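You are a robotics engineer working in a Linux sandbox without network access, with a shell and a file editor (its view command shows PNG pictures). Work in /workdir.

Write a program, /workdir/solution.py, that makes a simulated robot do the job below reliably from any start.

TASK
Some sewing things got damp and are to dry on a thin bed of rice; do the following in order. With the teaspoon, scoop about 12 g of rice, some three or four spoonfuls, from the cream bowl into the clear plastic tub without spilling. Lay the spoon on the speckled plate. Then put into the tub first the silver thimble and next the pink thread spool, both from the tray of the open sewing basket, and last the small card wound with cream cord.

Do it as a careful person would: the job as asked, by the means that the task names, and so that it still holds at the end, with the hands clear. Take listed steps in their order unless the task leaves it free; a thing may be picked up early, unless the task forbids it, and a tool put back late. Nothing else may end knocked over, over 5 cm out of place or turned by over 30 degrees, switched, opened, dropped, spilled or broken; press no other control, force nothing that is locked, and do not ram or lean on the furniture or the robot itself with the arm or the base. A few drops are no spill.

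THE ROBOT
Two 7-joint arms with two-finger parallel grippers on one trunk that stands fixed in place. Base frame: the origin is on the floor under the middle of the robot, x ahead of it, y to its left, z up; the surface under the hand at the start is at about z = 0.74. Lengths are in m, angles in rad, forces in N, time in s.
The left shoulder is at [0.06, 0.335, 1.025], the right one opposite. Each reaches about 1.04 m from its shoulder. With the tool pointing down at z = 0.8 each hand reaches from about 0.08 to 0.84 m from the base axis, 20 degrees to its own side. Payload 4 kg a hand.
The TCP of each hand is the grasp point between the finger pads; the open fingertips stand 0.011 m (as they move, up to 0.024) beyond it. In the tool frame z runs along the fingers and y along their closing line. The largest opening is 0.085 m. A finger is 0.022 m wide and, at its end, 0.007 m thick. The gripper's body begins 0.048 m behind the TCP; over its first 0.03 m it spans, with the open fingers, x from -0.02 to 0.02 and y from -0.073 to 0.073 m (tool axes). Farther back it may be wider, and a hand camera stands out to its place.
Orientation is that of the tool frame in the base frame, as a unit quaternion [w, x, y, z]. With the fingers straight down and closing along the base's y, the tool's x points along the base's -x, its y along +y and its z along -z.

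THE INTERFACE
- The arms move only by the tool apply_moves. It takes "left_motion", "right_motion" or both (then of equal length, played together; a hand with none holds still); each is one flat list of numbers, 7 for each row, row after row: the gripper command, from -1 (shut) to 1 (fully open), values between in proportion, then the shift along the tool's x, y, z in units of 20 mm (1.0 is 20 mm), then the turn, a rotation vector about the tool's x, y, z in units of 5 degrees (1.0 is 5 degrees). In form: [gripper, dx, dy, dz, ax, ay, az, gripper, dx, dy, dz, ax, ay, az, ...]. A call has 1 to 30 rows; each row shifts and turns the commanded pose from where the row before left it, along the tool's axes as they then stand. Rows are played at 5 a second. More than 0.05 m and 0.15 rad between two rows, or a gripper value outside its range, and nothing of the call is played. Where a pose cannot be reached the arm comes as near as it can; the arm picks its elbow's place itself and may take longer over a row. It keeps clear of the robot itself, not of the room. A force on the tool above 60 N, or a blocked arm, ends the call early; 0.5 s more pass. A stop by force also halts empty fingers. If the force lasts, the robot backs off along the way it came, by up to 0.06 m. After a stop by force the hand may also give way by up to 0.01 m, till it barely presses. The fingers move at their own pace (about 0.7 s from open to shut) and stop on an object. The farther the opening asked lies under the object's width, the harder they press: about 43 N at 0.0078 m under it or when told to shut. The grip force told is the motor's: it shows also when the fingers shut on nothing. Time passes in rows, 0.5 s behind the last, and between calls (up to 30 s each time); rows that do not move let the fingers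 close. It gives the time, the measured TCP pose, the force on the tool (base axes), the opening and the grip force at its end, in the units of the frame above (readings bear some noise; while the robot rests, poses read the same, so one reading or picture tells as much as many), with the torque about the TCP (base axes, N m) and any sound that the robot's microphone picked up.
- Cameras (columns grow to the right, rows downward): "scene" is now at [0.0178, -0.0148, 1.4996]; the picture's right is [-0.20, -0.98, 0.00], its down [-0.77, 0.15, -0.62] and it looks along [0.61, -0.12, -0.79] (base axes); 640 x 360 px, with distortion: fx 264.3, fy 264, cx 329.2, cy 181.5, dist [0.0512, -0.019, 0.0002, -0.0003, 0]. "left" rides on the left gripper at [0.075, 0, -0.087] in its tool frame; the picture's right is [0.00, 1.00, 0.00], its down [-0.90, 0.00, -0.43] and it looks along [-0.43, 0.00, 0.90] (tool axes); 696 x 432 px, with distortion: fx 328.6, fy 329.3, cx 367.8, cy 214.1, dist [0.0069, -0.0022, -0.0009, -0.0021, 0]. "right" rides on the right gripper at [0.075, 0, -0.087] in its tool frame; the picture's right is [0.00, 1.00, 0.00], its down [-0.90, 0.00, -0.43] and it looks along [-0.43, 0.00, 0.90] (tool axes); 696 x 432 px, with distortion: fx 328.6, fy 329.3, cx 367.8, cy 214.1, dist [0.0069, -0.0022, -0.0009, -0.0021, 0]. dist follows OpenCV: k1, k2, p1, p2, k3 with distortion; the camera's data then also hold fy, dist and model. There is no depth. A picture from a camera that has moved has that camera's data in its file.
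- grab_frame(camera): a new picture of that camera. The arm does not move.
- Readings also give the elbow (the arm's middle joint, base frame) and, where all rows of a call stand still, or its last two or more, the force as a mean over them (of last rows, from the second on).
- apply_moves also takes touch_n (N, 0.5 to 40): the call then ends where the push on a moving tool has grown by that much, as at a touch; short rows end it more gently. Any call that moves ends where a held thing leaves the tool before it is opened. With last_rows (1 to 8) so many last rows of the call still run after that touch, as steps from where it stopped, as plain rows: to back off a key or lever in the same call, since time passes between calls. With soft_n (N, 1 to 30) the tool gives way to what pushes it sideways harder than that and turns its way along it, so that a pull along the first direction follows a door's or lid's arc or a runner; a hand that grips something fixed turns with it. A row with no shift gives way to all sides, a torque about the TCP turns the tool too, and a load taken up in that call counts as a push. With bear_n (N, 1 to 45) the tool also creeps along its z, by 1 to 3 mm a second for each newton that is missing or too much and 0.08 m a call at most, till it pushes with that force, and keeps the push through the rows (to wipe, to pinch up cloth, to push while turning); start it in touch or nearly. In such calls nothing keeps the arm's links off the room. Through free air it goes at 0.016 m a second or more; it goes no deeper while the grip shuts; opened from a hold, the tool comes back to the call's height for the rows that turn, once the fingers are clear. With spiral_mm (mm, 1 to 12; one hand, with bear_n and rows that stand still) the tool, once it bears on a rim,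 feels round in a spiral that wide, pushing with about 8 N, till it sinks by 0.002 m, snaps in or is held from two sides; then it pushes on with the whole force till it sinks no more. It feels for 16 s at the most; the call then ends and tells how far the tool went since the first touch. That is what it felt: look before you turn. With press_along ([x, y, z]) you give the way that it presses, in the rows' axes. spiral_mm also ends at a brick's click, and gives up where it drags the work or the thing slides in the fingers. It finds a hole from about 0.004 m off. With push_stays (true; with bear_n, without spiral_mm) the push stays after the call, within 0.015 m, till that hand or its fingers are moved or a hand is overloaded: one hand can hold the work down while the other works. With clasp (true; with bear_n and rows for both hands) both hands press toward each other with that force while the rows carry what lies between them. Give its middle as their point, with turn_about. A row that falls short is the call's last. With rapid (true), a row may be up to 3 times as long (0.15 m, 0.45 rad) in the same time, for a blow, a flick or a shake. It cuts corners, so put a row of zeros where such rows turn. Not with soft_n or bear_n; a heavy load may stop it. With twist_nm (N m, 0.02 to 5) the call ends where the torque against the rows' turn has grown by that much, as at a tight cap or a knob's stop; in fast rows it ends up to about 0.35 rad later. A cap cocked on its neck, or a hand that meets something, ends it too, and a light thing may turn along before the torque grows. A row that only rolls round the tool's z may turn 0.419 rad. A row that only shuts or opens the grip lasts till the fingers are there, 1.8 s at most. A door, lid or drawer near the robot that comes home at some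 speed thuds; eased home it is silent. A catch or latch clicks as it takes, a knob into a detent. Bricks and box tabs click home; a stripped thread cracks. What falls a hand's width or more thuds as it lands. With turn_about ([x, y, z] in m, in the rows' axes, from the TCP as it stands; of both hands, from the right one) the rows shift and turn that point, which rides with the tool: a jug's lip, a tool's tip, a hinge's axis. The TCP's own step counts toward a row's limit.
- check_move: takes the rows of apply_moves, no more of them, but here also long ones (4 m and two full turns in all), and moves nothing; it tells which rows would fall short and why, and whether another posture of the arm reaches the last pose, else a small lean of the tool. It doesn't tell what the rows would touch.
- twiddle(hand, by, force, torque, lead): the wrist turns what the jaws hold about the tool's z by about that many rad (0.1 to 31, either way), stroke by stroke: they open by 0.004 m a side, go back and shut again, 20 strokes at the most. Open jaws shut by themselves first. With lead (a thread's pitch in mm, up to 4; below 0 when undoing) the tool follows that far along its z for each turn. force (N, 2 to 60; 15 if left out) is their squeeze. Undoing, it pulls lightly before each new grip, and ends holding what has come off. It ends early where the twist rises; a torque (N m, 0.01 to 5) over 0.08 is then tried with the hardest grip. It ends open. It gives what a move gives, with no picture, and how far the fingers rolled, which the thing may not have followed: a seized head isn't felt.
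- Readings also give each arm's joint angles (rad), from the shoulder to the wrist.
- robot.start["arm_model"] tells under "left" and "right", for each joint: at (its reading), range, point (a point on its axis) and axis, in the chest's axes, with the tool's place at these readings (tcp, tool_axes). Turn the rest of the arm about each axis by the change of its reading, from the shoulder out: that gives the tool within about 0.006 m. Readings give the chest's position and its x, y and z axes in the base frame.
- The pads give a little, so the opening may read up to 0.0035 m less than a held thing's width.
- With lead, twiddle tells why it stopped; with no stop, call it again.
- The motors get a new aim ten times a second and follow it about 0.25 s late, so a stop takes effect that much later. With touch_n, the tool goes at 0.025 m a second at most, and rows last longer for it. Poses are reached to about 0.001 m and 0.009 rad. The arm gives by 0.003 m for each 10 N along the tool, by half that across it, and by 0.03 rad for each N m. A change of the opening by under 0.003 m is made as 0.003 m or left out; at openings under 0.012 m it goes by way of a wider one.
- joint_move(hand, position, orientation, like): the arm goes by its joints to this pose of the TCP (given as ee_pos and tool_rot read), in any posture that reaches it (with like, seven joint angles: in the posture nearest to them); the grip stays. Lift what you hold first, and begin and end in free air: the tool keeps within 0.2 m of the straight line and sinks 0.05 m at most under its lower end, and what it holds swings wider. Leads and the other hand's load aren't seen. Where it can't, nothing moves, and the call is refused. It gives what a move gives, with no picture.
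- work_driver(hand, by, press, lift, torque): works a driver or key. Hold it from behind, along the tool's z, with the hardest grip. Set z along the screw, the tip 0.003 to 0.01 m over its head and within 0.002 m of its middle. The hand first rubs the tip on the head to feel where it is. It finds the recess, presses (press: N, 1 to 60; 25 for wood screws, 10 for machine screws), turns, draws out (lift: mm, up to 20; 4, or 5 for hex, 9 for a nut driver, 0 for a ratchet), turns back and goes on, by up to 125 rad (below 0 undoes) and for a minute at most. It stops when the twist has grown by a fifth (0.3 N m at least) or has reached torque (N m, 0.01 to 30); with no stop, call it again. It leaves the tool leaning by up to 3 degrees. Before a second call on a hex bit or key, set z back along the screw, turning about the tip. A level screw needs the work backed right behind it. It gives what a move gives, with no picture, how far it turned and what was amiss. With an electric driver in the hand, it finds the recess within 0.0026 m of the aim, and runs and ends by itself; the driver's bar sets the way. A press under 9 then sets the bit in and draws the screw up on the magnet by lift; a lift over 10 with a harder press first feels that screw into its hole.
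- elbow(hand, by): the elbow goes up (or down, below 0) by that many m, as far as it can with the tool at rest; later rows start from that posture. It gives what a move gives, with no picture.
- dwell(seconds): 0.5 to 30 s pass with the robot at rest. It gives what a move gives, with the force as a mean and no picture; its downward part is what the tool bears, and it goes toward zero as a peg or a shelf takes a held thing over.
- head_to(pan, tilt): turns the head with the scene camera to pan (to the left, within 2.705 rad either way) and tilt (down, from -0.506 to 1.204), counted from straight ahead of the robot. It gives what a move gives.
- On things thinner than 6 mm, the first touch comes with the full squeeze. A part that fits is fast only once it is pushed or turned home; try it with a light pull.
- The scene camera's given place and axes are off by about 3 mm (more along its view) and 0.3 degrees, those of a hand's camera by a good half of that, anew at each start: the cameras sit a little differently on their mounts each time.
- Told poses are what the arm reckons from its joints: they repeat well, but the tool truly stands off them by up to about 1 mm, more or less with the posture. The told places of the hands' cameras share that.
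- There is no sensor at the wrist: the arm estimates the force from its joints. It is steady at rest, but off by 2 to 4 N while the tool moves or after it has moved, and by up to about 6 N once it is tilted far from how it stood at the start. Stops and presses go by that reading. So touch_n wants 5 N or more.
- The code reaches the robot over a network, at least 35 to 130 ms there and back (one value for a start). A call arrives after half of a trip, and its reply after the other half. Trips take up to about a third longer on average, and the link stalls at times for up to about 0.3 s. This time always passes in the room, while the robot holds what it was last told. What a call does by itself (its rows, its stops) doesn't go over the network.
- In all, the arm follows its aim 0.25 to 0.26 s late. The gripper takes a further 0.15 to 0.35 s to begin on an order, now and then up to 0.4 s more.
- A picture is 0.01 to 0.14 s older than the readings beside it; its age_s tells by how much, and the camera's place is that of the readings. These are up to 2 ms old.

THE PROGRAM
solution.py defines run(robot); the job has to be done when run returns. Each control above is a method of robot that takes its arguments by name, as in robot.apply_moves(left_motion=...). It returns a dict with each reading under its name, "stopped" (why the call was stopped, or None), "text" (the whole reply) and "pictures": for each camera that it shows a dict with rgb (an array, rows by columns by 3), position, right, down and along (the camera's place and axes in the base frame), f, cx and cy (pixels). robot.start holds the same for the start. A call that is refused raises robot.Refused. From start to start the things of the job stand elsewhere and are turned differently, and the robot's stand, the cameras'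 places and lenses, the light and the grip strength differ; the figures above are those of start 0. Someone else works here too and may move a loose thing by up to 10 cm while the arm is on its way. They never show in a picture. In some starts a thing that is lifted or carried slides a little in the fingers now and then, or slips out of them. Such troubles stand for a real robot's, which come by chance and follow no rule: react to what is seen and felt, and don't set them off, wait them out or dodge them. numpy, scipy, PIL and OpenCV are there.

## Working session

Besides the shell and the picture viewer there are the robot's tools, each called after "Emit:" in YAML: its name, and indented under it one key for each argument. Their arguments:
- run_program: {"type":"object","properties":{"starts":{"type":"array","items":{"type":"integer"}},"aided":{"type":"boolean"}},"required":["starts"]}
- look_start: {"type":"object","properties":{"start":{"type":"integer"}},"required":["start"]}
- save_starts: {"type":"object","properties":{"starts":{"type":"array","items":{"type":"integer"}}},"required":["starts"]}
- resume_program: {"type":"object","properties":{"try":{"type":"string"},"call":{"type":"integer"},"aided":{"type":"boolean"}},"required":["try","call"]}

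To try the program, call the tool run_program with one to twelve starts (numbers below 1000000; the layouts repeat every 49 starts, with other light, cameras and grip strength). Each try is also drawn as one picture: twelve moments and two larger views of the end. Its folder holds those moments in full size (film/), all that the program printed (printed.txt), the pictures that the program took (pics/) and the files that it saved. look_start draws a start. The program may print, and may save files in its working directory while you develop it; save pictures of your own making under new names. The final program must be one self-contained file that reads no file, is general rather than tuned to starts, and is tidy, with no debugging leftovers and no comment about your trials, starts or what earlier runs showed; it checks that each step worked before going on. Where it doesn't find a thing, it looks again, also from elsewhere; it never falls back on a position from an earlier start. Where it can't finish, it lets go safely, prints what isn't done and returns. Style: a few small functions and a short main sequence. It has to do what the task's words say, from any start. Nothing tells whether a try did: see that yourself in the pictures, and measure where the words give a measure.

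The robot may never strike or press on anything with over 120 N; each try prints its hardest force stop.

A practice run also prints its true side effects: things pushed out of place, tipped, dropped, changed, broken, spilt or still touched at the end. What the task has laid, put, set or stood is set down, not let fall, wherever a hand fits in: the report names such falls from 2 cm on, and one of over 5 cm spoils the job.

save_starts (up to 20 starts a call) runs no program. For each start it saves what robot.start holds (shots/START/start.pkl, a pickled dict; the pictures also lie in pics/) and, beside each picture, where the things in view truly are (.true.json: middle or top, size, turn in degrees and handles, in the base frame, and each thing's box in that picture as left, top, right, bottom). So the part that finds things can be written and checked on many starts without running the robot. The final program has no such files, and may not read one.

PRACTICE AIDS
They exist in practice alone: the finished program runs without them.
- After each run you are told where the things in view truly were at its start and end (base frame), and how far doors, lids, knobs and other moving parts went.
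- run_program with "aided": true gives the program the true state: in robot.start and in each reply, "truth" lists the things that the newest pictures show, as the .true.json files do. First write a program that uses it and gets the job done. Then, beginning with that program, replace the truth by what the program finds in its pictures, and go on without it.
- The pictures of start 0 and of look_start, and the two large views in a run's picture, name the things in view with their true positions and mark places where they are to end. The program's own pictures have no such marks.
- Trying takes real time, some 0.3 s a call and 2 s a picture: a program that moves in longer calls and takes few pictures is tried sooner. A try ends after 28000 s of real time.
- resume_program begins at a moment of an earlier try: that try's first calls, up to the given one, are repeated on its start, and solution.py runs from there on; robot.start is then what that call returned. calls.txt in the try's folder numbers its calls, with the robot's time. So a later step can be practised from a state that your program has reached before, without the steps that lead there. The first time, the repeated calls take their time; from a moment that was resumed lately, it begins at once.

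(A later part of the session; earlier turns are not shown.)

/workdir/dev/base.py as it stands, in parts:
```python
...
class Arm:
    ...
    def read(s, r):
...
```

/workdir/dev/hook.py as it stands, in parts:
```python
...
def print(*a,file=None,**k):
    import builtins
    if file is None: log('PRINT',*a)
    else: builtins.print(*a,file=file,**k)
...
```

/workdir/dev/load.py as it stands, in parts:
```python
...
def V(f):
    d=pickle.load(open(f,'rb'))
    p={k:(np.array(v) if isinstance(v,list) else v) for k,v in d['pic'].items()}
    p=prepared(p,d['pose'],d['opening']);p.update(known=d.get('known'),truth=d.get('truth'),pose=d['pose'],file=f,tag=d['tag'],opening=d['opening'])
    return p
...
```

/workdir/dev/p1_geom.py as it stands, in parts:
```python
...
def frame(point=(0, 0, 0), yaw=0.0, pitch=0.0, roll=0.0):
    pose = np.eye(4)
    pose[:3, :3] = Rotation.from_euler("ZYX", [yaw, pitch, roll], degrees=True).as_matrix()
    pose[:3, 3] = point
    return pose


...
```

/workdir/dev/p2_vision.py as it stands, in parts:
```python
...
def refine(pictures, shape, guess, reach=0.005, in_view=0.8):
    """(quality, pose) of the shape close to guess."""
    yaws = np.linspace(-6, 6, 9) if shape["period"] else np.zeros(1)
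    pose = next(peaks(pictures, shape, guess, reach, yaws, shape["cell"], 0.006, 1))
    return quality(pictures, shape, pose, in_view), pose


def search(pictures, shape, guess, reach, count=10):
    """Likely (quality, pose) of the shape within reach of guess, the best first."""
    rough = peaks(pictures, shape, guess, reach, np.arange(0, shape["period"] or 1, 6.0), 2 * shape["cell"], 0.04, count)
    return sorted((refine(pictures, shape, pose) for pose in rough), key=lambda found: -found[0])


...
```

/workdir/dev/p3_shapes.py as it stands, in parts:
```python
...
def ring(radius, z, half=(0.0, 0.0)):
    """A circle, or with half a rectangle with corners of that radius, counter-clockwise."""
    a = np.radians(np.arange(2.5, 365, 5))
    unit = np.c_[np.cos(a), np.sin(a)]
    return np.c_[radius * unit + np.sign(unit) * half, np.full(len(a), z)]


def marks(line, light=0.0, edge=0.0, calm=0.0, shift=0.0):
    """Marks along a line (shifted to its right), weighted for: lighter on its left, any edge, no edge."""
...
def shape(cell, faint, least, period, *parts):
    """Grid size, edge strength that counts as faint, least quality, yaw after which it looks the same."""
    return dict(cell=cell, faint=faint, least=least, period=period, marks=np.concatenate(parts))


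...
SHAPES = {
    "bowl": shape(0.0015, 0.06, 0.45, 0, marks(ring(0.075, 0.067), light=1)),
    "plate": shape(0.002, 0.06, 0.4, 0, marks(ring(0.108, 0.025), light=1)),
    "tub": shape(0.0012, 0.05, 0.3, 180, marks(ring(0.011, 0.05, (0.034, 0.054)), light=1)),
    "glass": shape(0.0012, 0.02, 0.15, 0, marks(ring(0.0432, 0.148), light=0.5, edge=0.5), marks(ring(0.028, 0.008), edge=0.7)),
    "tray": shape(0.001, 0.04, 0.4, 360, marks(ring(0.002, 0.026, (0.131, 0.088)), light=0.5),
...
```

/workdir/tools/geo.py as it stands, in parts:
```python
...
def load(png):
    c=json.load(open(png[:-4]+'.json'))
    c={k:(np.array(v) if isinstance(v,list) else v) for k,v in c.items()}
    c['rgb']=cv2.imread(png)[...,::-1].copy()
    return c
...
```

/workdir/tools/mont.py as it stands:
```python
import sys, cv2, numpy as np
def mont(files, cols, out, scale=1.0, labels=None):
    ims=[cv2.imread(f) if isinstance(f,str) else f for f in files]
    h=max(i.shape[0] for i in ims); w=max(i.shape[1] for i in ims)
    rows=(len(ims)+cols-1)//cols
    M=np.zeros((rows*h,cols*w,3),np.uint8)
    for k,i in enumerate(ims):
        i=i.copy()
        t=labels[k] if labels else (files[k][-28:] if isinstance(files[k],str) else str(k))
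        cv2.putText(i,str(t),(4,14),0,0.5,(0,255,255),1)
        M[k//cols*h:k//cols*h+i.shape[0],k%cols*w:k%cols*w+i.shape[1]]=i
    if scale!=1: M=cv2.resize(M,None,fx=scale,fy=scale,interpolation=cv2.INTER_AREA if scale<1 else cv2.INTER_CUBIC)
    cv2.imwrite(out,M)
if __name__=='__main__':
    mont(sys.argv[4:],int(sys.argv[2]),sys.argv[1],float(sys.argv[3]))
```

View /workdir/view/s.png

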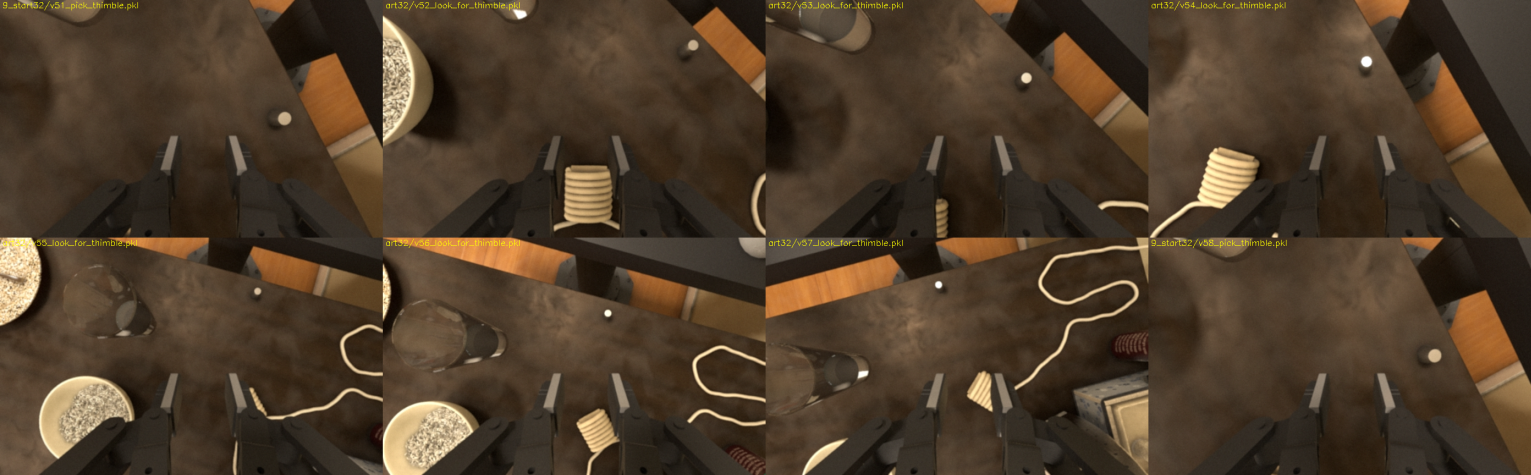

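```bash
cd /workdir && grep -E "^ *3(1[0-9]|2[0-7])\.[0-9]    l" runs/019_start31/log.txt | cut -c1-112; for k in 26 29; do echo == $k; grep -E "^ *[0-9.]+    r" runs/019_start$k/log.txt | awk '{k=substr($0,index($0,"q [")); split(k,a,/[\[,\]]/); if ((a[2]-p)^2>0.5) print substr($0,1,110); p=a[2]}'; done; grep -B2 -m1 ">> lay_spoon" runs/019_start29/log.txt | head -1;  grep -E "^ *28[0-3].[0-9]    r" runs/019_start29/log.txt | tail -1 | cut -c1-110; cat > dev/t20.py <<'E'
exec(open('dev/load.py').read())
for ids in ((52,53,54),(55,56,57)):
    ps=[V(glob.glob(f'runs/019_start32/v{i}_*')[0]) for i in ids]
    d=pickle.load(open(ps[0]['file'],'rb'));g=d['places']['thimble'][:3,3];print(g)
    print('true',refine(ps,SHAPES['thimble'],frame((.293,.074,.74)))[0],[ '%.2f'%refine([p],SHAPES['thimble'],frame((.293,.074,.74)))[0] for p in ps])
    print([('%.2f'%q,np.round(P[:2,3],3).tolist()) for q,P in search(ps,SHAPES['thimble'],frame(g),.125)][:4])
E
python dev/t20.py
```

```text
 315.6    l (600 349 1090) yaw -0 gap 0.0325 elb (207 370 1417) q [-0.2, 0.4, -0.3, 1.3, 0.1, 1.2, -0.1] 
 317.6    l (544 357 939) yaw 15 gap 0.0325 elb (182 344 1427) q [-0.1, 0.3, -0.1, 2.0, 0.3, 0.4, -0.6] 
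 319.1    l (598 309 940) yaw 15 gap 0.0325 elb (226 321 1411) q [0.1, 0.4, -0.1, 1.8, 0.4, 0.5, -0.7] 
 320.9    l (557 260 940) yaw 0 gap 0.0325 elb (197 332 1423) q [0.0, 0.3, -0.2, 1.9, 0.3, 0.5, -0.5] 
 325.3    l (674 376 894) yaw -90 gap 0.0325 elb (379 452 1271) q [-0.3, 1.0, -0.7, 1.0, 0.6, 1.3, 1.3] 
 326.1    l (676 372 870) yaw -90 gap 0.0325 elb (383 458 1262) q [-0.4, 1.0, -0.7, 1.1, 0.6, 1.3, 1.3] ['the le
 326.9    l (676 371 870) yaw -91 gap 0.0325 elb (383 458 1262) q [-0.4, 1.0, -0.7, 1.1, 0.6, 1.3, 1.3] ['the le
== 26
 101.6    r (546 -159 840) yaw -46 gap 0.0076 elb (175 -2 1263) q [-2.0, -1.0, -2.0, 1.8, -0.7, 0.7, -0.7] 
 115.3    r (704 -207 846) yaw -42 gap 0.0076 elb (444 -282 1190) q [-3.1, -1.2, -2.4, 1.4, -1.7, 1.6, 0.1] 
 118.5    r (706 -133 846) yaw -46 gap 0.0076 elb (302 0 1125) q [-2.2, -1.3, -1.7, 1.0, -1.0, 1.3, -0.7] 
 160.4    r (539 -148 855) yaw -45 gap 0.0072 elb (154 57 1160) q [-1.8, -1.2, -1.6, 1.7, -1.0, 1.1, -0.5] 
 163.3    r (545 -154 875) yaw -45 gap 0.0072 elb (394 -153 1210) q [-2.7, -1.1, -2.1, 1.1, -1.1, 1.9, -0.3] 
 169.8    r (548 -160 841) yaw -46 gap 0.0072 elb (165 47 1180) q [-1.9, -1.2, -1.7, 1.7, -1.1, 1.0, -0.4] 
 184.6    r (705 -187 846) yaw -40 gap 0.0072 elb (445 -266 1183) q [-3.0, -1.2, -2.4, 1.4, -1.8, 1.6, 0.1] 
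 187.7    r (704 -112 846) yaw -45 gap 0.0072 elb (298 1 1129) q [-2.2, -1.3, -1.7, 1.0, -1.0, 1.3, -0.8] 
 300.0    r (421 190 824) yaw 0 gap 0.0428 elb (34 63 1173) q [-1.5, -1.2, -1.9, 1.3, -1.0, 1.1, -0.5] 
 309.2    r (786 -149 876) yaw -2 gap 0.0288 elb (368 -95 1189) q [-2.5, -1.2, -2.0, 0.9, -1.0, 1.2, 0.2] 
 320.9    r (452 40 820) yaw -6 gap 0.0744 elb (52 43 1220) q [-1.6, -1.1, -1.9, 1.7, -1.0, 0.9, -0.1] 
 330.1    r (756 -195 870) yaw -0 gap 0.06 elb (356 -97 1213) q [-2.5, -1.1, -2.0, 1.1, -1.1, 1.1, 0.4] 
== 29
 102.9    r (507 -363 955) yaw 79 gap 0.0076 elb (260 -252 1387) q [-2.8, -0.5, -2.3, 1.6, -0.6, 1.2, 2.1] 
 120.0    r (555 -404 817) yaw -60 gap 0.0224 elb (323 -31 1160) q [-2.3, -1.2, -1.7, 1.9, -1.3, 1.0, -0.0] 
 132.3    r (496 -152 876) yaw -45 gap 0.0076 elb (364 -132 1239) q [-2.6, -1.0, -2.1, 1.4, -1.0, 1.8, -0.2] 
 138.9    r (498 -155 841) yaw -46 gap 0.0076 elb (116 51 1196) q [-1.7, -1.1, -1.7, 1.9, -1.1, 0.9, -0.4] 
 152.8    r (682 -208 866) yaw -39 gap 0.0076 elb (460 -282 1149) q [-3.1, -1.3, -2.2, 0.9, -1.6, 1.9, -0.3] 
 155.8    r (654 -132 845) yaw -45 gap 0.0076 elb (253 32 1118) q [-2.1, -1.3, -1.6, 1.3, -1.1, 1.2, -0.6] 
 240.7    r (686 -196 865) yaw 69 gap 0.0076 elb (275 32 1041) q [-2.1, -1.5, -1.5, 1.0, -0.7, 1.3, 1.3] 
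 243.9    r (700 -275 846) yaw 75 gap 0.0076 elb (421 -222 1213) q [-2.9, -1.1, -2.2, 1.2, -1.3, 1.5, 2.0] 
 252.2    r (489 -153 855) yaw -46 gap 0.0076 elb (113 77 1116) q [-1.7, -1.3, -1.4, 1.8, -1.2, 1.2, -0.4] 
 255.2    r (492 -153 874) yaw -45 gap 0.0076 elb (364 -126 1233) q [-2.6, -1.0, -2.1, 1.4, -1.0, 1.8, -0.2] 
 261.8    r (497 -159 840) yaw -46 gap 0.0076 elb (116 57 1182) q [-1.7, -1.2, -1.6, 1.9, -1.1, 1.0, -0.4] 
 277.9    r (680 -192 863) yaw -39 gap 0.0076 elb (456 -278 1157) q [-3.1, -1.2, -2.3, 0.9, -1.5, 1.9, -0.3] 
 281.0    r (652 -118 846) yaw -45 gap 0.0076 elb (248 29 1139) q [-2.1, -1.3, -1.7, 1.3, -1.0, 1.2, -0.7] 
 283.4 CONFIRM tub True 0.94 (2 2) -0
 283.4    r (731 -124 880) yaw -56 gap 0.0076 elb (267 -5 1194) q [-2.2, -1.1, -1.8, 1.4, -1.3, 0.8, -0.4] 
[0.37 0.05 0.74]
true 0.053950563036680166 ['0.10', '0.11', '0.06']
[('0.04', [0.294, 0.074]), ('0.02', [0.245, -0.001]), ('-0.01', [0.321, 0.106]), ('-0.02', [0.38, 0.084])]
[0.37 0.05 0.74]
true 0.08425937374498514 ['0.08', '0.27', '0.14']
[('0.07', [0.294, 0.074]), ('0.03', [0.36, -0.037]), ('0.02', [0.46, 0.141]), ('0.02', [0.466, 0.088])]
```

```bash
cd /workdir && for k in 26 29; do grep -E "^ *[0-9.]+    r" runs/019_start$k/log.txt | awk '$1<105' | sed -E 's/^ *([0-9]+)\.[0-9] +r \(([^)]*)\) yaw ([-0-9]+) .* q \[([^,]*), ([^,]*), ([^,]*),.*/\1s(\2 \3) \4 \5 \6;/' | uniq -f4 | tr '\n' ' '; echo; done; cat > dev/t21.py <<'E'
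exec(open('dev/load.py').read())
# data set of the thimble: groups of pictures cut down to what the finder needs
D=[]
for run in sorted(glob.glob('runs/01[39]_*')):
    fs=sorted(glob.glob(f'{run}/v*thimble.pkl'));groups=[]
    for f in fs:
        tag=f.split('/')[-1][4:];n=int(f.split('/')[-1][1:3])
        if groups and groups[-1][0]==tag and groups[-1][2]==n-1 and len(groups[-1][1])<3 and ('look_for' in tag or ('check' in tag and groups[-2][0]==tag)): groups[-1][1].append(f);groups[-1][2]=n
        else: groups.append([tag,[f],n])
    for tag,g,_ in groups[:9]:
        d=pickle.load(open(g[-1],'rb'));t=d['known'].get('thimble')
        if d['held'] or not t or t['tilt']>30 or t['centre'][2]>.83: continue
        c=np.array(t['centre']);kind=('tray' if c[2]>.8 else 'tub' if c[2]>.753 else 'table');c[2]={'tray':.81,'tub':.749,'table':.74}[kind]
        if 'pick' in tag and np.linalg.norm(c[:2]-d['pose'][:2,3])>.03: continue
        D.append((kind+str(min(len(g),2)),g,c,d['places']['thimble'][:3,3]))
pickle.dump(D,open('dev/thimbles.pkl','wb'))
import collections;print(collections.Counter(d[0] for d in D))
E
python dev/t21.py; cat > dev/t22.py <<'E'
exec(open('dev/load.py').read())
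D=pickle.load(open('dev/thimbles.pkl','rb'))
def th(cell,faint,base=.5,every=1,calm=.5,r=.0062):
    return shape(cell,faint,0,0,marks(ring(r, 0.021), edge=1), marks(ring(0.0094, 0.0), edge=base)[::every], marks(ring(0.0025, 0.021), calm=calm))
A=eval(sys.argv[1]);R={}
for kind,g,c,guess in D:
    ps=[V(f) for f in g]
    for a in A:
        sh=th(*a)
        reach=.02 if 'tub' in kind else .125 if kind[-1]=='2' else .04
        f=search(ps,sh,frame((*(guess if kind[-1]=='2' else c)[:2],c[2])),reach,8)
        d=[np.linalg.norm(q[:2,3]-c[:2]) for _,q in f]
        R.setdefault(a,{}).setdefault(kind,[]).append((max([q for (q,_),e in zip(f,d) if e<.008],default=0),max([q for (q,_),e in zip(f,d) if e>.014],default=0)))
for a in A:
    print(a,' '.join('%s %.2f/%.2f>%.2f'%(k,np.min(np.array(v)[:,0]),np.median(np.array(v)[:,0]),np.max(np.array(v)[:,1])) for k,v in sorted(R[a].items())).replace('0.','.'))
E
OMP_NUM_THREADS=1 python dev/t22.py "[(.0008,.02),(.0008,.02,.5,3),(.0008,.02,.5,99),(.0008,.04,.5,3),(.0008,.04,.5,99),(.0008,.02,.5,3,.25),(.0008,.02,.5,99,.5,.0066),(.0008,.02,.5,3,.5,.0066),(.0006,.02,.5,3,.5,.0066)]"
```

```text
0s(418 -192 1100 180) -0.4 0.3 -1.1; 30s(360 -51 1090 90) -0.2 0.1 -0.8; 32s(400 -52 1089 90) -0.2 0.2 -0.7; 34s(580 -50 1090 90) -0.0 0.6 -0.6; 36s(620 -52 1090 90) 0.0 0.7 -0.6; 38s(580 -291 1089 90) -0.5 0.6 -0.6; 40s(620 -290 1089 90) -0.4 0.7 -0.6; 42s(360 -250 1090 90) -0.9 0.0 -0.7; 44s(400 -252 1089 90) -0.8 0.1 -0.7; 47s(399 -532 1089 90) -1.1 0.5 -0.5; 48s(440 -530 1090 90) -1.0 0.5 -0.5; 78s(344 -116 944 -29) -1.2 -0.6 -1.6; 82s(294 -150 817 -91) -1.6 -0.8 -2.1; 83s(295 -154 787 -90) -1.6 -0.9 -2.2; 85s(295 -154 766 -90) -1.7 -0.9 -2.2; 88s(296 -154 817 -90) -1.6 -0.8 -2.1; 92s(539 -148 854 -45) -2.1 -0.8 -2.3; 95s(543 -154 875 -45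) -2.8 -1.0 -2.5; 101s(546 -159 840 -46) -2.0 -1.0 -2.0; 
0s(427 -171 1080 180) -0.2 0.3 -0.8; 32s(360 -51 1090 90) -0.2 0.1 -0.7; 36s(400 -51 1089 90) -0.2 0.2 -0.7; 38s(580 -52 1089 90) -0.0 0.6 -0.6; 40s(620 -51 1089 90) 0.0 0.7 -0.6; 43s(580 -292 1090 90) -0.5 0.6 -0.6; 44s(620 -291 1089 90) -0.4 0.7 -0.6; 47s(360 -252 1089 90) -0.9 0.0 -0.7; 49s(401 -251 1090 90) -0.8 0.1 -0.7; 52s(399 -532 1091 90) -1.1 0.5 -0.5; 54s(441 -531 1090 90) -1.0 0.5 -0.5; 85s(322 -95 948 -30) -1.2 -0.6 -1.6; 88s(253 -116 816 -99) -1.5 -0.7 -2.1; 89s(250 -118 787 -99) -1.6 -0.8 -2.1; 91s(250 -117 765 -99) -1.6 -0.8 -2.2; 94s(250 -118 816 -99) -1.5 -0.7 -2.1; 102s(507 -363 955 79) -2.8 -0.5 -2.3; 
Counter({'tray1': 17, 'tray2': 16, 'table1': 12, 'tub1': 11, 'table2': 6, 'tub2': 2})
(0.0008, 0.02) table1 .07/.52>.05 table2 .04/.08>.10 tray1 .10/.15>.03 tray2 .15/.19>.09 tub1 -.05/.36>.16 tub2 .06/.08>-.06
(0.0008, 0.02, 0.5, 3) table1 .35/.69>.06 table2 .34/.44>.11 tray1 -.00/.17>.04 tray2 .20/.26>.08 tub1 .06/.44>.07 tub2 .13/.17>-.08
(0.0008, 0.02, 0.5, 99) table1 .75/.94>.11 table2 .89/.92>.11 tray1 -.24/.09>.21 tray2 .24/.30>.14 tub1 .10/.74>.07 tub2 .33/.37>-.06
(0.0008, 0.04, 0.5, 3) table1 .32/.62>.02 table2 .31/.37>.04 tray1 -.03/.10>.01 tray2 .14/.18>.04 tub1 .04/.40>.05 tub2 .10/.14>-.01
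(0.0008, 0.04, 0.5, 99) table1 .72/.94>.04 table2 .90/.91>.11 tray1 -.19/.04>.07 tray2 .17/.20>.06 tub1 .10/.69>.06 tub2 .33/.35>-.03
(0.0008, 0.02, 0.5, 3, 0.25) table1 .39/.71>.08 table2 .34/.44>.13 tray1 -.17/.17>.08 tray2 .00/.26>.11 tub1 .07/.44>.13 tub2 .11/.16>-.02
(0.0008, 0.02, 0.5, 99, 0.5, 0.0066) table1 .69/.93>.09 table2 .90/.93>.17 tray1 -.32/.04>.12 tray2 .00/.25>.09 tub1 -.03/.51>.13 tub2 .34/.36>-.05
(0.0008, 0.02, 0.5, 3, 0.5, 0.0066) table1 .35/.69>.09 table2 .36/.45>.14 tray1 .00/.13>.06 tray2 .18/.21>.11 tub1 .00/.37>.08 tub2 .09/.13>-.04
(0.0006, 0.02, 0.5, 3, 0.5, 0.0066) table1 .31/.68>.06 table2 .38/.44>.10 tray1 .08/.15>.09 tray2 .13/.21>.09 tub1 .12/.37>.10 tub2 .14/.16>-.03
```

```bash
cd /workdir; ls; wc -l dev/p[0-9]_*.py; cat dev/p1_geom.py dev/p2_vision.py dev/p3_shapes.py
```

```text
__pycache__
dev
pics
runs
shots
solution.py
start0
tools
view
   83 dev/p1_geom.py
  141 dev/p2_vision.py
   82 dev/p3_shapes.py
  115 dev/p4_room.py
  123 dev/p5_arm.py
  302 dev/p6_steps.py
  846 total
import contextlib
import itertools

import cv2
import numpy as np
from scipy.spatial import KDTree
from scipy.spatial.transform import Rotation

TABLE = 0.74
SHOULDERS = {"left": (0.06, 0.335, 1.025), "right": (0.06, -0.335, 1.025)}
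POSTURES = {"left": [-0.5, -0.3, -0.3, 2.0, -0.2, 1.0, 0.3], "right": [-0.2, 0.1, -0.8, 1.7, -0.3, 1.1, 1.2]}
LEAST_YAW = {"left": 150.0, "right": -115.0}    # where the last joint's range begins
ARM_SPAN = 0.722                                # shoulder to wrist, elbow still a little bent
HAND_LENGTH = 0.31                              # wrist to TCP
LENS = np.array([0.075, 0.0, -0.087])           # hand camera in the tool frame
DETOURS = [(size * np.cos(a), size * np.sin(a), 0) for size in (0.07, 0.14, 0.22) for a in np.arange(8) * np.pi / 4]


class Trouble(Exception):
    """A step did not work out."""


class NoRoom(Trouble):
    """None of the ways to do a step is clear and in reach."""


# ---------------------------------------------------------------- poses (4 x 4, angles in degrees)

def frame(point=(0, 0, 0), yaw=0.0, pitch=0.0, roll=0.0):
    pose = np.eye(4)
    pose[:3, :3] = Rotation.from_euler("ZYX", [yaw, pitch, roll], degrees=True).as_matrix()
    pose[:3, 3] = point
    return pose


def hand(point, yaw, lean=0.0):
    """Fingers down, camera side towards yaw, fingers leaning to that side by lean."""
    return frame(point, yaw, -lean, 180.0)


def apply(pose, points):
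    return np.asarray(points, float) @ pose[:3, :3].T + pose[:3, 3]


def inverse(pose):
    return np.linalg.inv(pose)


def raised(pose, height):
    return frame((0, 0, height)) @ pose


def pinned(pose, own_point, place):
    """The pose shifted so that its own_point lies at place."""
    return frame(np.asarray(place) - apply(pose, own_point)) @ pose


def heading(pose):
    return np.degrees(np.arctan2(pose[1, 0], pose[0, 0]))


def wrap(angle, least=-180.0):
    return (angle - least) % 360.0 + least


def turn_between(a, b):
    return Rotation.from_matrix(a[:3, :3].T @ b[:3, :3]).as_rotvec()


def gap_between(a, b):
    return np.linalg.norm(a[:3, 3] - b[:3, 3])


def blend(a, b, part):
    pose = np.eye(4)
    pose[:3, :3] = a[:3, :3] @ Rotation.from_rotvec(part * turn_between(a, b)).as_matrix()
    pose[:3, 3] = a[:3, 3] + part * (b[:3, 3] - a[:3, 3])
    return pose


def tip_depth(opening):
    """How far the fingertips stand beyond the TCP."""
    return np.sqrt(0.0575 ** 2 - (opening / 2 - 0.0055) ** 2) - 0.0335


# ---------------------------------------------------------------- pictures

def project(picture, points):
    rays = (points - picture["position"]) @ np.array([picture[k] for k in ("right", "down", "along")]).T
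    x, y = np.moveaxis(rays[..., :2] / np.maximum(rays[..., 2:], 1e-3), -1, 0).clip(-1.6, 1.6)
    k1, k2, p1, p2, _ = picture["dist"]
    r = x * x + y * y
    gain = 1 + r * (k1 + r * k2)
    u = picture["cx"] + picture["f"] * (x * gain + 2 * p1 * x * y + p2 * (r + 2 * x * x))
    v = picture["cy"] + picture["fy"] * (y * gain + 2 * p2 * x * y + p1 * (r + 2 * y * y))
    return np.stack([u, v], -1).astype(np.float32)


def prepared(picture, pose, opening):
    """The picture with its log brightness and a mask that leaves out the fingers."""
    picture = {key: np.array(value) for key, value in picture.items()}
    rgb = picture["rgb"].astype(np.float32)
    free = np.ones(rgb.shape[:2], np.float32)
    inner, tip = opening / 2 - 0.002, tip_depth(opening)
    pad = [(x, y, z) for x in (-0.012, 0.013) for y in (inner, inner + 0.013) for z in (tip + 0.002, tip - 0.04)]
    links = [(x, y, z) for x in (-0.02, 0.021) for y, z in
             ((inner, tip - 0.04), (inner + 0.032, tip - 0.046), (0.073, -0.075), (0.0, -0.075))]
    for part, side in itertools.product((pad, links), (1, -1)):
        corners = project(picture, apply(pose, np.array(part) * (1, side, 1)))
        cv2.fillConvexPoly(free, cv2.convexHull(corners.astype(np.int32)), 0)
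    return dict(picture, rgb=rgb, free=free, light=np.log(rgb @ np.float32([0.2, 0.3, 0.5]) + 15))


def lattice(origin, count, cell, height=0.0):
    """A square of points in the plane of origin, x along the rows and y along the columns."""
    x, y = np.mgrid[-count:count + 1, -count:count + 1] * cell
    return apply(origin, np.stack([x, y, np.full_like(x, height)], -1))


def sample(picture, layer, points):
    return cv2.remap(picture[layer], project(picture, points), None, cv2.INTER_LINEAR)


def edge_field(pictures, points, faint):
    """Layers over all pictures: rise of light (2), edge of either sign (2), edge strength, seen at all."""
    total = np.zeros((6, *points.shape[:2]), np.float32)
    for picture in pictures:
        free = cv2.erode(sample(picture, "free", points), np.ones((5, 5)))
        gx, gy = np.gradient(cv2.GaussianBlur(sample(picture, "light", points), (0, 0), 0.8))
        gx, gy = (gx, gy) / np.sqrt(gx * gx + gy * gy + faint * faint)
        total += free * np.array([gx, gy, gx * gx - gy * gy, 2 * gx * gy, gx * gx + gy * gy, free])
    return total / np.maximum(total[5], 1)


def turned_marks(marks, yaw, cell):
    """The cells that the marks fall on at that yaw, and what they ask of the edge field's layers."""
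    normal, (light, edge, calm) = marks[:, 3] + np.radians(yaw), marks[:, 4:].T
    wanted = [light * np.cos(normal), light * np.sin(normal), edge * np.cos(2 * normal), edge * np.sin(2 * normal), -calm]
    return np.round(apply(frame(yaw=yaw), marks[:, :3])[:, :2] / cell).astype(int), np.array(wanted)


def score_maps(pictures, shape, guess, steps, yaws, cell, layer):
    """For each yaw, the fit at each cell within steps of guess; heights are taken in steps of layer."""
    size = int(np.linalg.norm(shape["marks"][:, :2], axis=1).max() / cell) + 2
    levels = np.round(shape["marks"][:, 2] / layer)
    scores = np.zeros((len(yaws), 2 * steps + 1, 2 * steps + 1), np.float32)
    for marks in (shape["marks"][levels == level] for level in set(levels)):
        field = edge_field(pictures, lattice(guess, steps + size, cell, marks[:, 2].mean()), shape["faint"])
        for score, yaw in zip(scores, yaws):
            cells, wanted = turned_marks(marks, yaw, cell)
            for k in np.flatnonzero(wanted.any(1)):
                stencil = np.zeros((2 * size + 1, 2 * size + 1), np.float32)
                np.add.at(stencil, tuple(cells.T + size), wanted[k])
                score += cv2.matchTemplate(field[k], stencil, cv2.TM_CCORR)
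    return scores


def peaks(pictures, shape, guess, reach, yaws, cell, layer, count):
    """The poses in the plane of guess at which the shape fits best."""
    steps = int(reach / cell)
    scores = score_maps(pictures, shape, guess, steps, yaws, cell, layer)
    for _ in range(count):
        turn, row, column = np.unravel_index(scores.argmax(), scores.shape)
        yield guess @ frame(((row - steps) * cell, (column - steps) * cell, 0), yaws[turn])
        scores[np.abs(wrap(yaws - yaws[turn])) < 50, max(row - 7, 0):row + 8, max(column - 7, 0):column + 8] = -np.inf


def quality(pictures, shape, pose, in_view):
    """How well the worse half of the shape's outline is borne out; 0 if too little of it is in view."""
    marks, cell = shape["marks"], shape["cell"]
    cells, wanted = turned_marks(marks, 0, cell)
    size, levels = np.abs(cells).max() + 3, np.round(marks[:, 2] / 0.003) * 0.003
    values = np.zeros((6, len(marks)))
    for z in set(levels):
        field = edge_field(pictures, lattice(pose, size, cell, z), shape["faint"])
        values[:, levels == z] = field[(slice(None), *(cells[levels == z].T + size))]
    weights = np.abs(marks[:, 4:6]).sum(1)
    fits, outline = (values[:5] * wanted).sum(0), (weights > 0) & (values[5] > 0.5)
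    if outline.sum() < in_view * (weights > 0).sum():
        return 0.0
    parts = np.sort([part.mean() for part in np.array_split(fits[outline] / weights[outline], 12)])
    return float(parts[:6].mean() + fits[weights == 0].sum() / weights.sum())


def refine(pictures, shape, guess, reach=0.005, in_view=0.8):
    """(quality, pose) of the shape close to guess."""
    yaws = np.linspace(-6, 6, 9) if shape["period"] else np.zeros(1)
    pose = next(peaks(pictures, shape, guess, reach, yaws, shape["cell"], 0.006, 1))
    return quality(pictures, shape, pose, in_view), pose


def search(pictures, shape, guess, reach, count=10):
    """Likely (quality, pose) of the shape within reach of guess, the best first."""
    rough = peaks(pictures, shape, guess, reach, np.arange(0, shape["period"] or 1, 6.0), 2 * shape["cell"], 0.04, count)
    return sorted((refine(pictures, shape, pose) for pose in rough), key=lambda found: -found[0])


def colour(picture, points):
    """Log red, green and blue at those of the points that are in view."""
    return np.log(sample(picture, "rgb", points[None])[sample(picture, "free", points[None]) > 0.99] + 5)


def relief(first, second, cell=0.0014):
    """Points on the edges of whatever stands on the table, from two pictures taken side by side."""
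    base = second["position"] - first["position"]
    points = lattice(frame((*first["position"][:2], TABLE), np.degrees(np.arctan2(base[1], base[0])) - 90), 340, cell)
    views = [(np.log(sample(p, "rgb", points) / 15 + 1) * 85).astype(np.uint8) for p in (first, second)]
    free = [cv2.erode(sample(p, "free", points), np.ones((9, 9))) > 0.99 for p in (first, second)]
    shift = cv2.StereoSGBM_create(-20, 80, 7, 1200, 7200, 1, 31, 20, 200, 1, cv2.STEREO_SGBM_MODE_HH).compute(*views) / 16
    rows, columns = np.indices(shift.shape)
    edges = cv2.blur(np.abs(cv2.Sobel(cv2.GaussianBlur(views[0], (0, 0), 1), cv2.CV_32F, 1, 0)), (5, 5)).max(2)
    sure = (shift > 1) & (edges > 12) & free[0] & free[1][rows, (columns - shift.clip(0)).astype(int)]
    part = shift[sure] * cell / (shift[sure] * cell + np.linalg.norm(base))
    return points[sure] + part[:, None] * (first["position"] - points[sure])


def clutter(pictures):
    """Columns of points that fill what the pairs of pictures show standing on the table."""
    points = np.concatenate([relief(*pair) for pair in zip(pictures[::2], pictures[1::2])])
    _, cube, counts = np.unique(np.round(points / 0.01), axis=0, return_inverse=True, return_counts=True)
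    tops = np.transpose([np.bincount(cube, column) / counts for column in points.T])[counts >= 15]
    tops = tops[tops[:, 2] > TABLE + 0.015]
    tops = tops[KDTree(tops).query_ball_point(tops, 0.03, return_length=True) >= 8]
    return np.array([(x, y, z) for x, y, top in tops for z in np.arange(top, TABLE, -0.02)]).reshape(-1, 3)


# ---------------------------------------------------------------- what the things look like

def ring(radius, z, half=(0.0, 0.0)):
    """A circle, or with half a rectangle with corners of that radius, counter-clockwise."""
    a = np.radians(np.arange(2.5, 365, 5))
    unit = np.c_[np.cos(a), np.sin(a)]
    return np.c_[radius * unit + np.sign(unit) * half, np.full(len(a), z)]


def marks(line, light=0.0, edge=0.0, calm=0.0, shift=0.0):
    """Marks along a line (shifted to its right), weighted for: lighter on its left, any edge, no edge."""
    line = np.asarray(line, float)
    run = np.r_[0, np.cumsum(np.linalg.norm(np.diff(line, axis=0), axis=1))]
    points = np.transpose([np.interp(np.arange(0.0005, run[-1], 0.001), run, column) for column in line.T])
    dx, dy, _ = np.gradient(points, axis=0).T
    normal = np.arctan2(dx, -dy)
    points[:, :2] -= shift * np.c_[np.cos(normal), np.sin(normal)]
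    return np.c_[points, normal, np.full((len(points), 3), (light, edge, calm))]


def stripe(line, width, light=0.0, edge=0.0):
    return np.r_[marks(line, light, edge, shift=width / 2), marks(line, -light, edge, shift=-width / 2)]


def shape(cell, faint, least, period, *parts):
    """Grid size, edge strength that counts as faint, least quality, yaw after which it looks the same."""
    return dict(cell=cell, faint=faint, least=least, period=period, marks=np.concatenate(parts))


def wall(foot, rim, height, half=(0.0, 0.0)):
    """Points on a round or rounded wall whose radius goes from foot to rim."""
    rings = np.linspace((foot, 0.0), (rim, height), int(height / 0.015) + 2)
    return np.concatenate([marks(ring(radius, z, half))[::6, :3] for radius, z in rings])


def sheet(corner, *sides):
    a, b = [np.linspace((0, 0, 0), side, int(np.linalg.norm(side) / 0.01) + 2) for side in sides]
    return (corner + a[:, None] + b).reshape(-1, 3)


# The spoon's right edge from the handle's end to the tip, as it lies on a table.
SPOON_SIDE = np.array([(-70, 0, 1.5), (-69, -3, 1.5), (-65, -4.4, 1), (-56, -4.4, 1), (-40, -3.8, 3), (-20, -3.1, 7),
                       (0, -2.4, 10), (18, -2.2, 12), (25, -3.5, 11), (29, -8.5, 11), (34, -12, 11), (40, -14, 11),
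                       (46, -14.4, 11), (53, -13.2, 11), (60, -10.6, 11), (66, -6.8, 11), (69, -3.5, 11),
                       (70, 0, 11)]) / 1000
SPOON_OUTLINE = np.r_[SPOON_SIDE, SPOON_SIDE[-2::-1] * (1, -1, 1)]
TIP = SPOON_SIDE[-1]

SHAPES = {
    "bowl": shape(0.0015, 0.06, 0.45, 0, marks(ring(0.075, 0.067), light=1)),
    "plate": shape(0.002, 0.06, 0.4, 0, marks(ring(0.108, 0.025), light=1)),
    "tub": shape(0.0012, 0.05, 0.3, 180, marks(ring(0.011, 0.05, (0.034, 0.054)), light=1)),
    "glass": shape(0.0012, 0.02, 0.15, 0, marks(ring(0.0432, 0.148), light=0.5, edge=0.5), marks(ring(0.028, 0.008), edge=0.7)),
    "tray": shape(0.001, 0.04, 0.4, 360, marks(ring(0.002, 0.026, (0.131, 0.088)), light=0.5),
                  stripe(ring(0.005, 0.026, (0.117, 0.0755)), 0.0033, edge=0.5),
                  stripe([(0, -0.08, 0.026), (0, 0.08, 0.026)], 0.0037, edge=1),
                  stripe([(-0.12, 0, 0.026), (0, 0, 0.026)], 0.0037, edge=1)),
    "spoon": shape(0.001, 0.05, 0.25, 360, marks(SPOON_OUTLINE[:9], edge=0.6), marks(SPOON_OUTLINE[8:-8], edge=1.3),
                   marks(SPOON_OUTLINE[-9:], edge=0.6), marks(SPOON_OUTLINE, calm=0.5, shift=0.008)),
    "laid spoon": shape(0.0015, 0.15, 0.13, 360, marks(SPOON_OUTLINE, light=-1)),
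    "card": shape(0.001, 0.06, 0.3, 180, marks(ring(0.005, 0.016, (0.0245, 0.025)), light=1),
                  *[stripe([(x, -0.02, 0.028), (x, 0.02, 0.028)], 0.0035, -0.4) for x in np.arange(-2.5, 3) * 0.0086]),
    "spool": shape(0.0006, 0.03, 0.5, 0, marks(ring(0.0145, 0.03), light=1), marks(ring(0.0035, 0.03), light=-3)),
    "thimble": shape(0.0008, 0.02, 0.14, 0, marks(ring(0.0062, 0.021), edge=1), marks(ring(0.0094, 0.0), edge=0.5),
                     marks(ring(0.0025, 0.021), calm=0.5)),
}

BODIES = {
    "bowl": wall(0.06, 0.076, 0.068),
    "plate": wall(0.08, 0.108, 0.026),
    "tub": wall(0.005, 0.011, 0.05, (0.034, 0.054)),
    "glass": wall(0.032, 0.043, 0.148),
    "tray": np.r_[wall(0.003, 0.003, 0.026, (0.117, 0.0755)), wall(0.002, 0.002, 0.088, (0.133, 0.092)) - (0, 0, 0.07),
                  sheet((0, -0.08, 0), (0, 0.16, 0), (0, 0, 0.026)), sheet((-0.12, 0, 0), (0.12, 0, 0), (0, 0, 0.026)),
                  sheet((-0.135, 0.095, 0.019), (0.27, 0, 0), (0, 0.058, 0.179))],
    "spoon": marks(SPOON_OUTLINE)[::10, :3],
    "card": wall(0.005, 0.005, 0.028, (0.03, 0.025)),
    "spool": wall(0.0145, 0.0145, 0.03),
    "thimble": wall(0.0095, 0.0065, 0.021),
}
```

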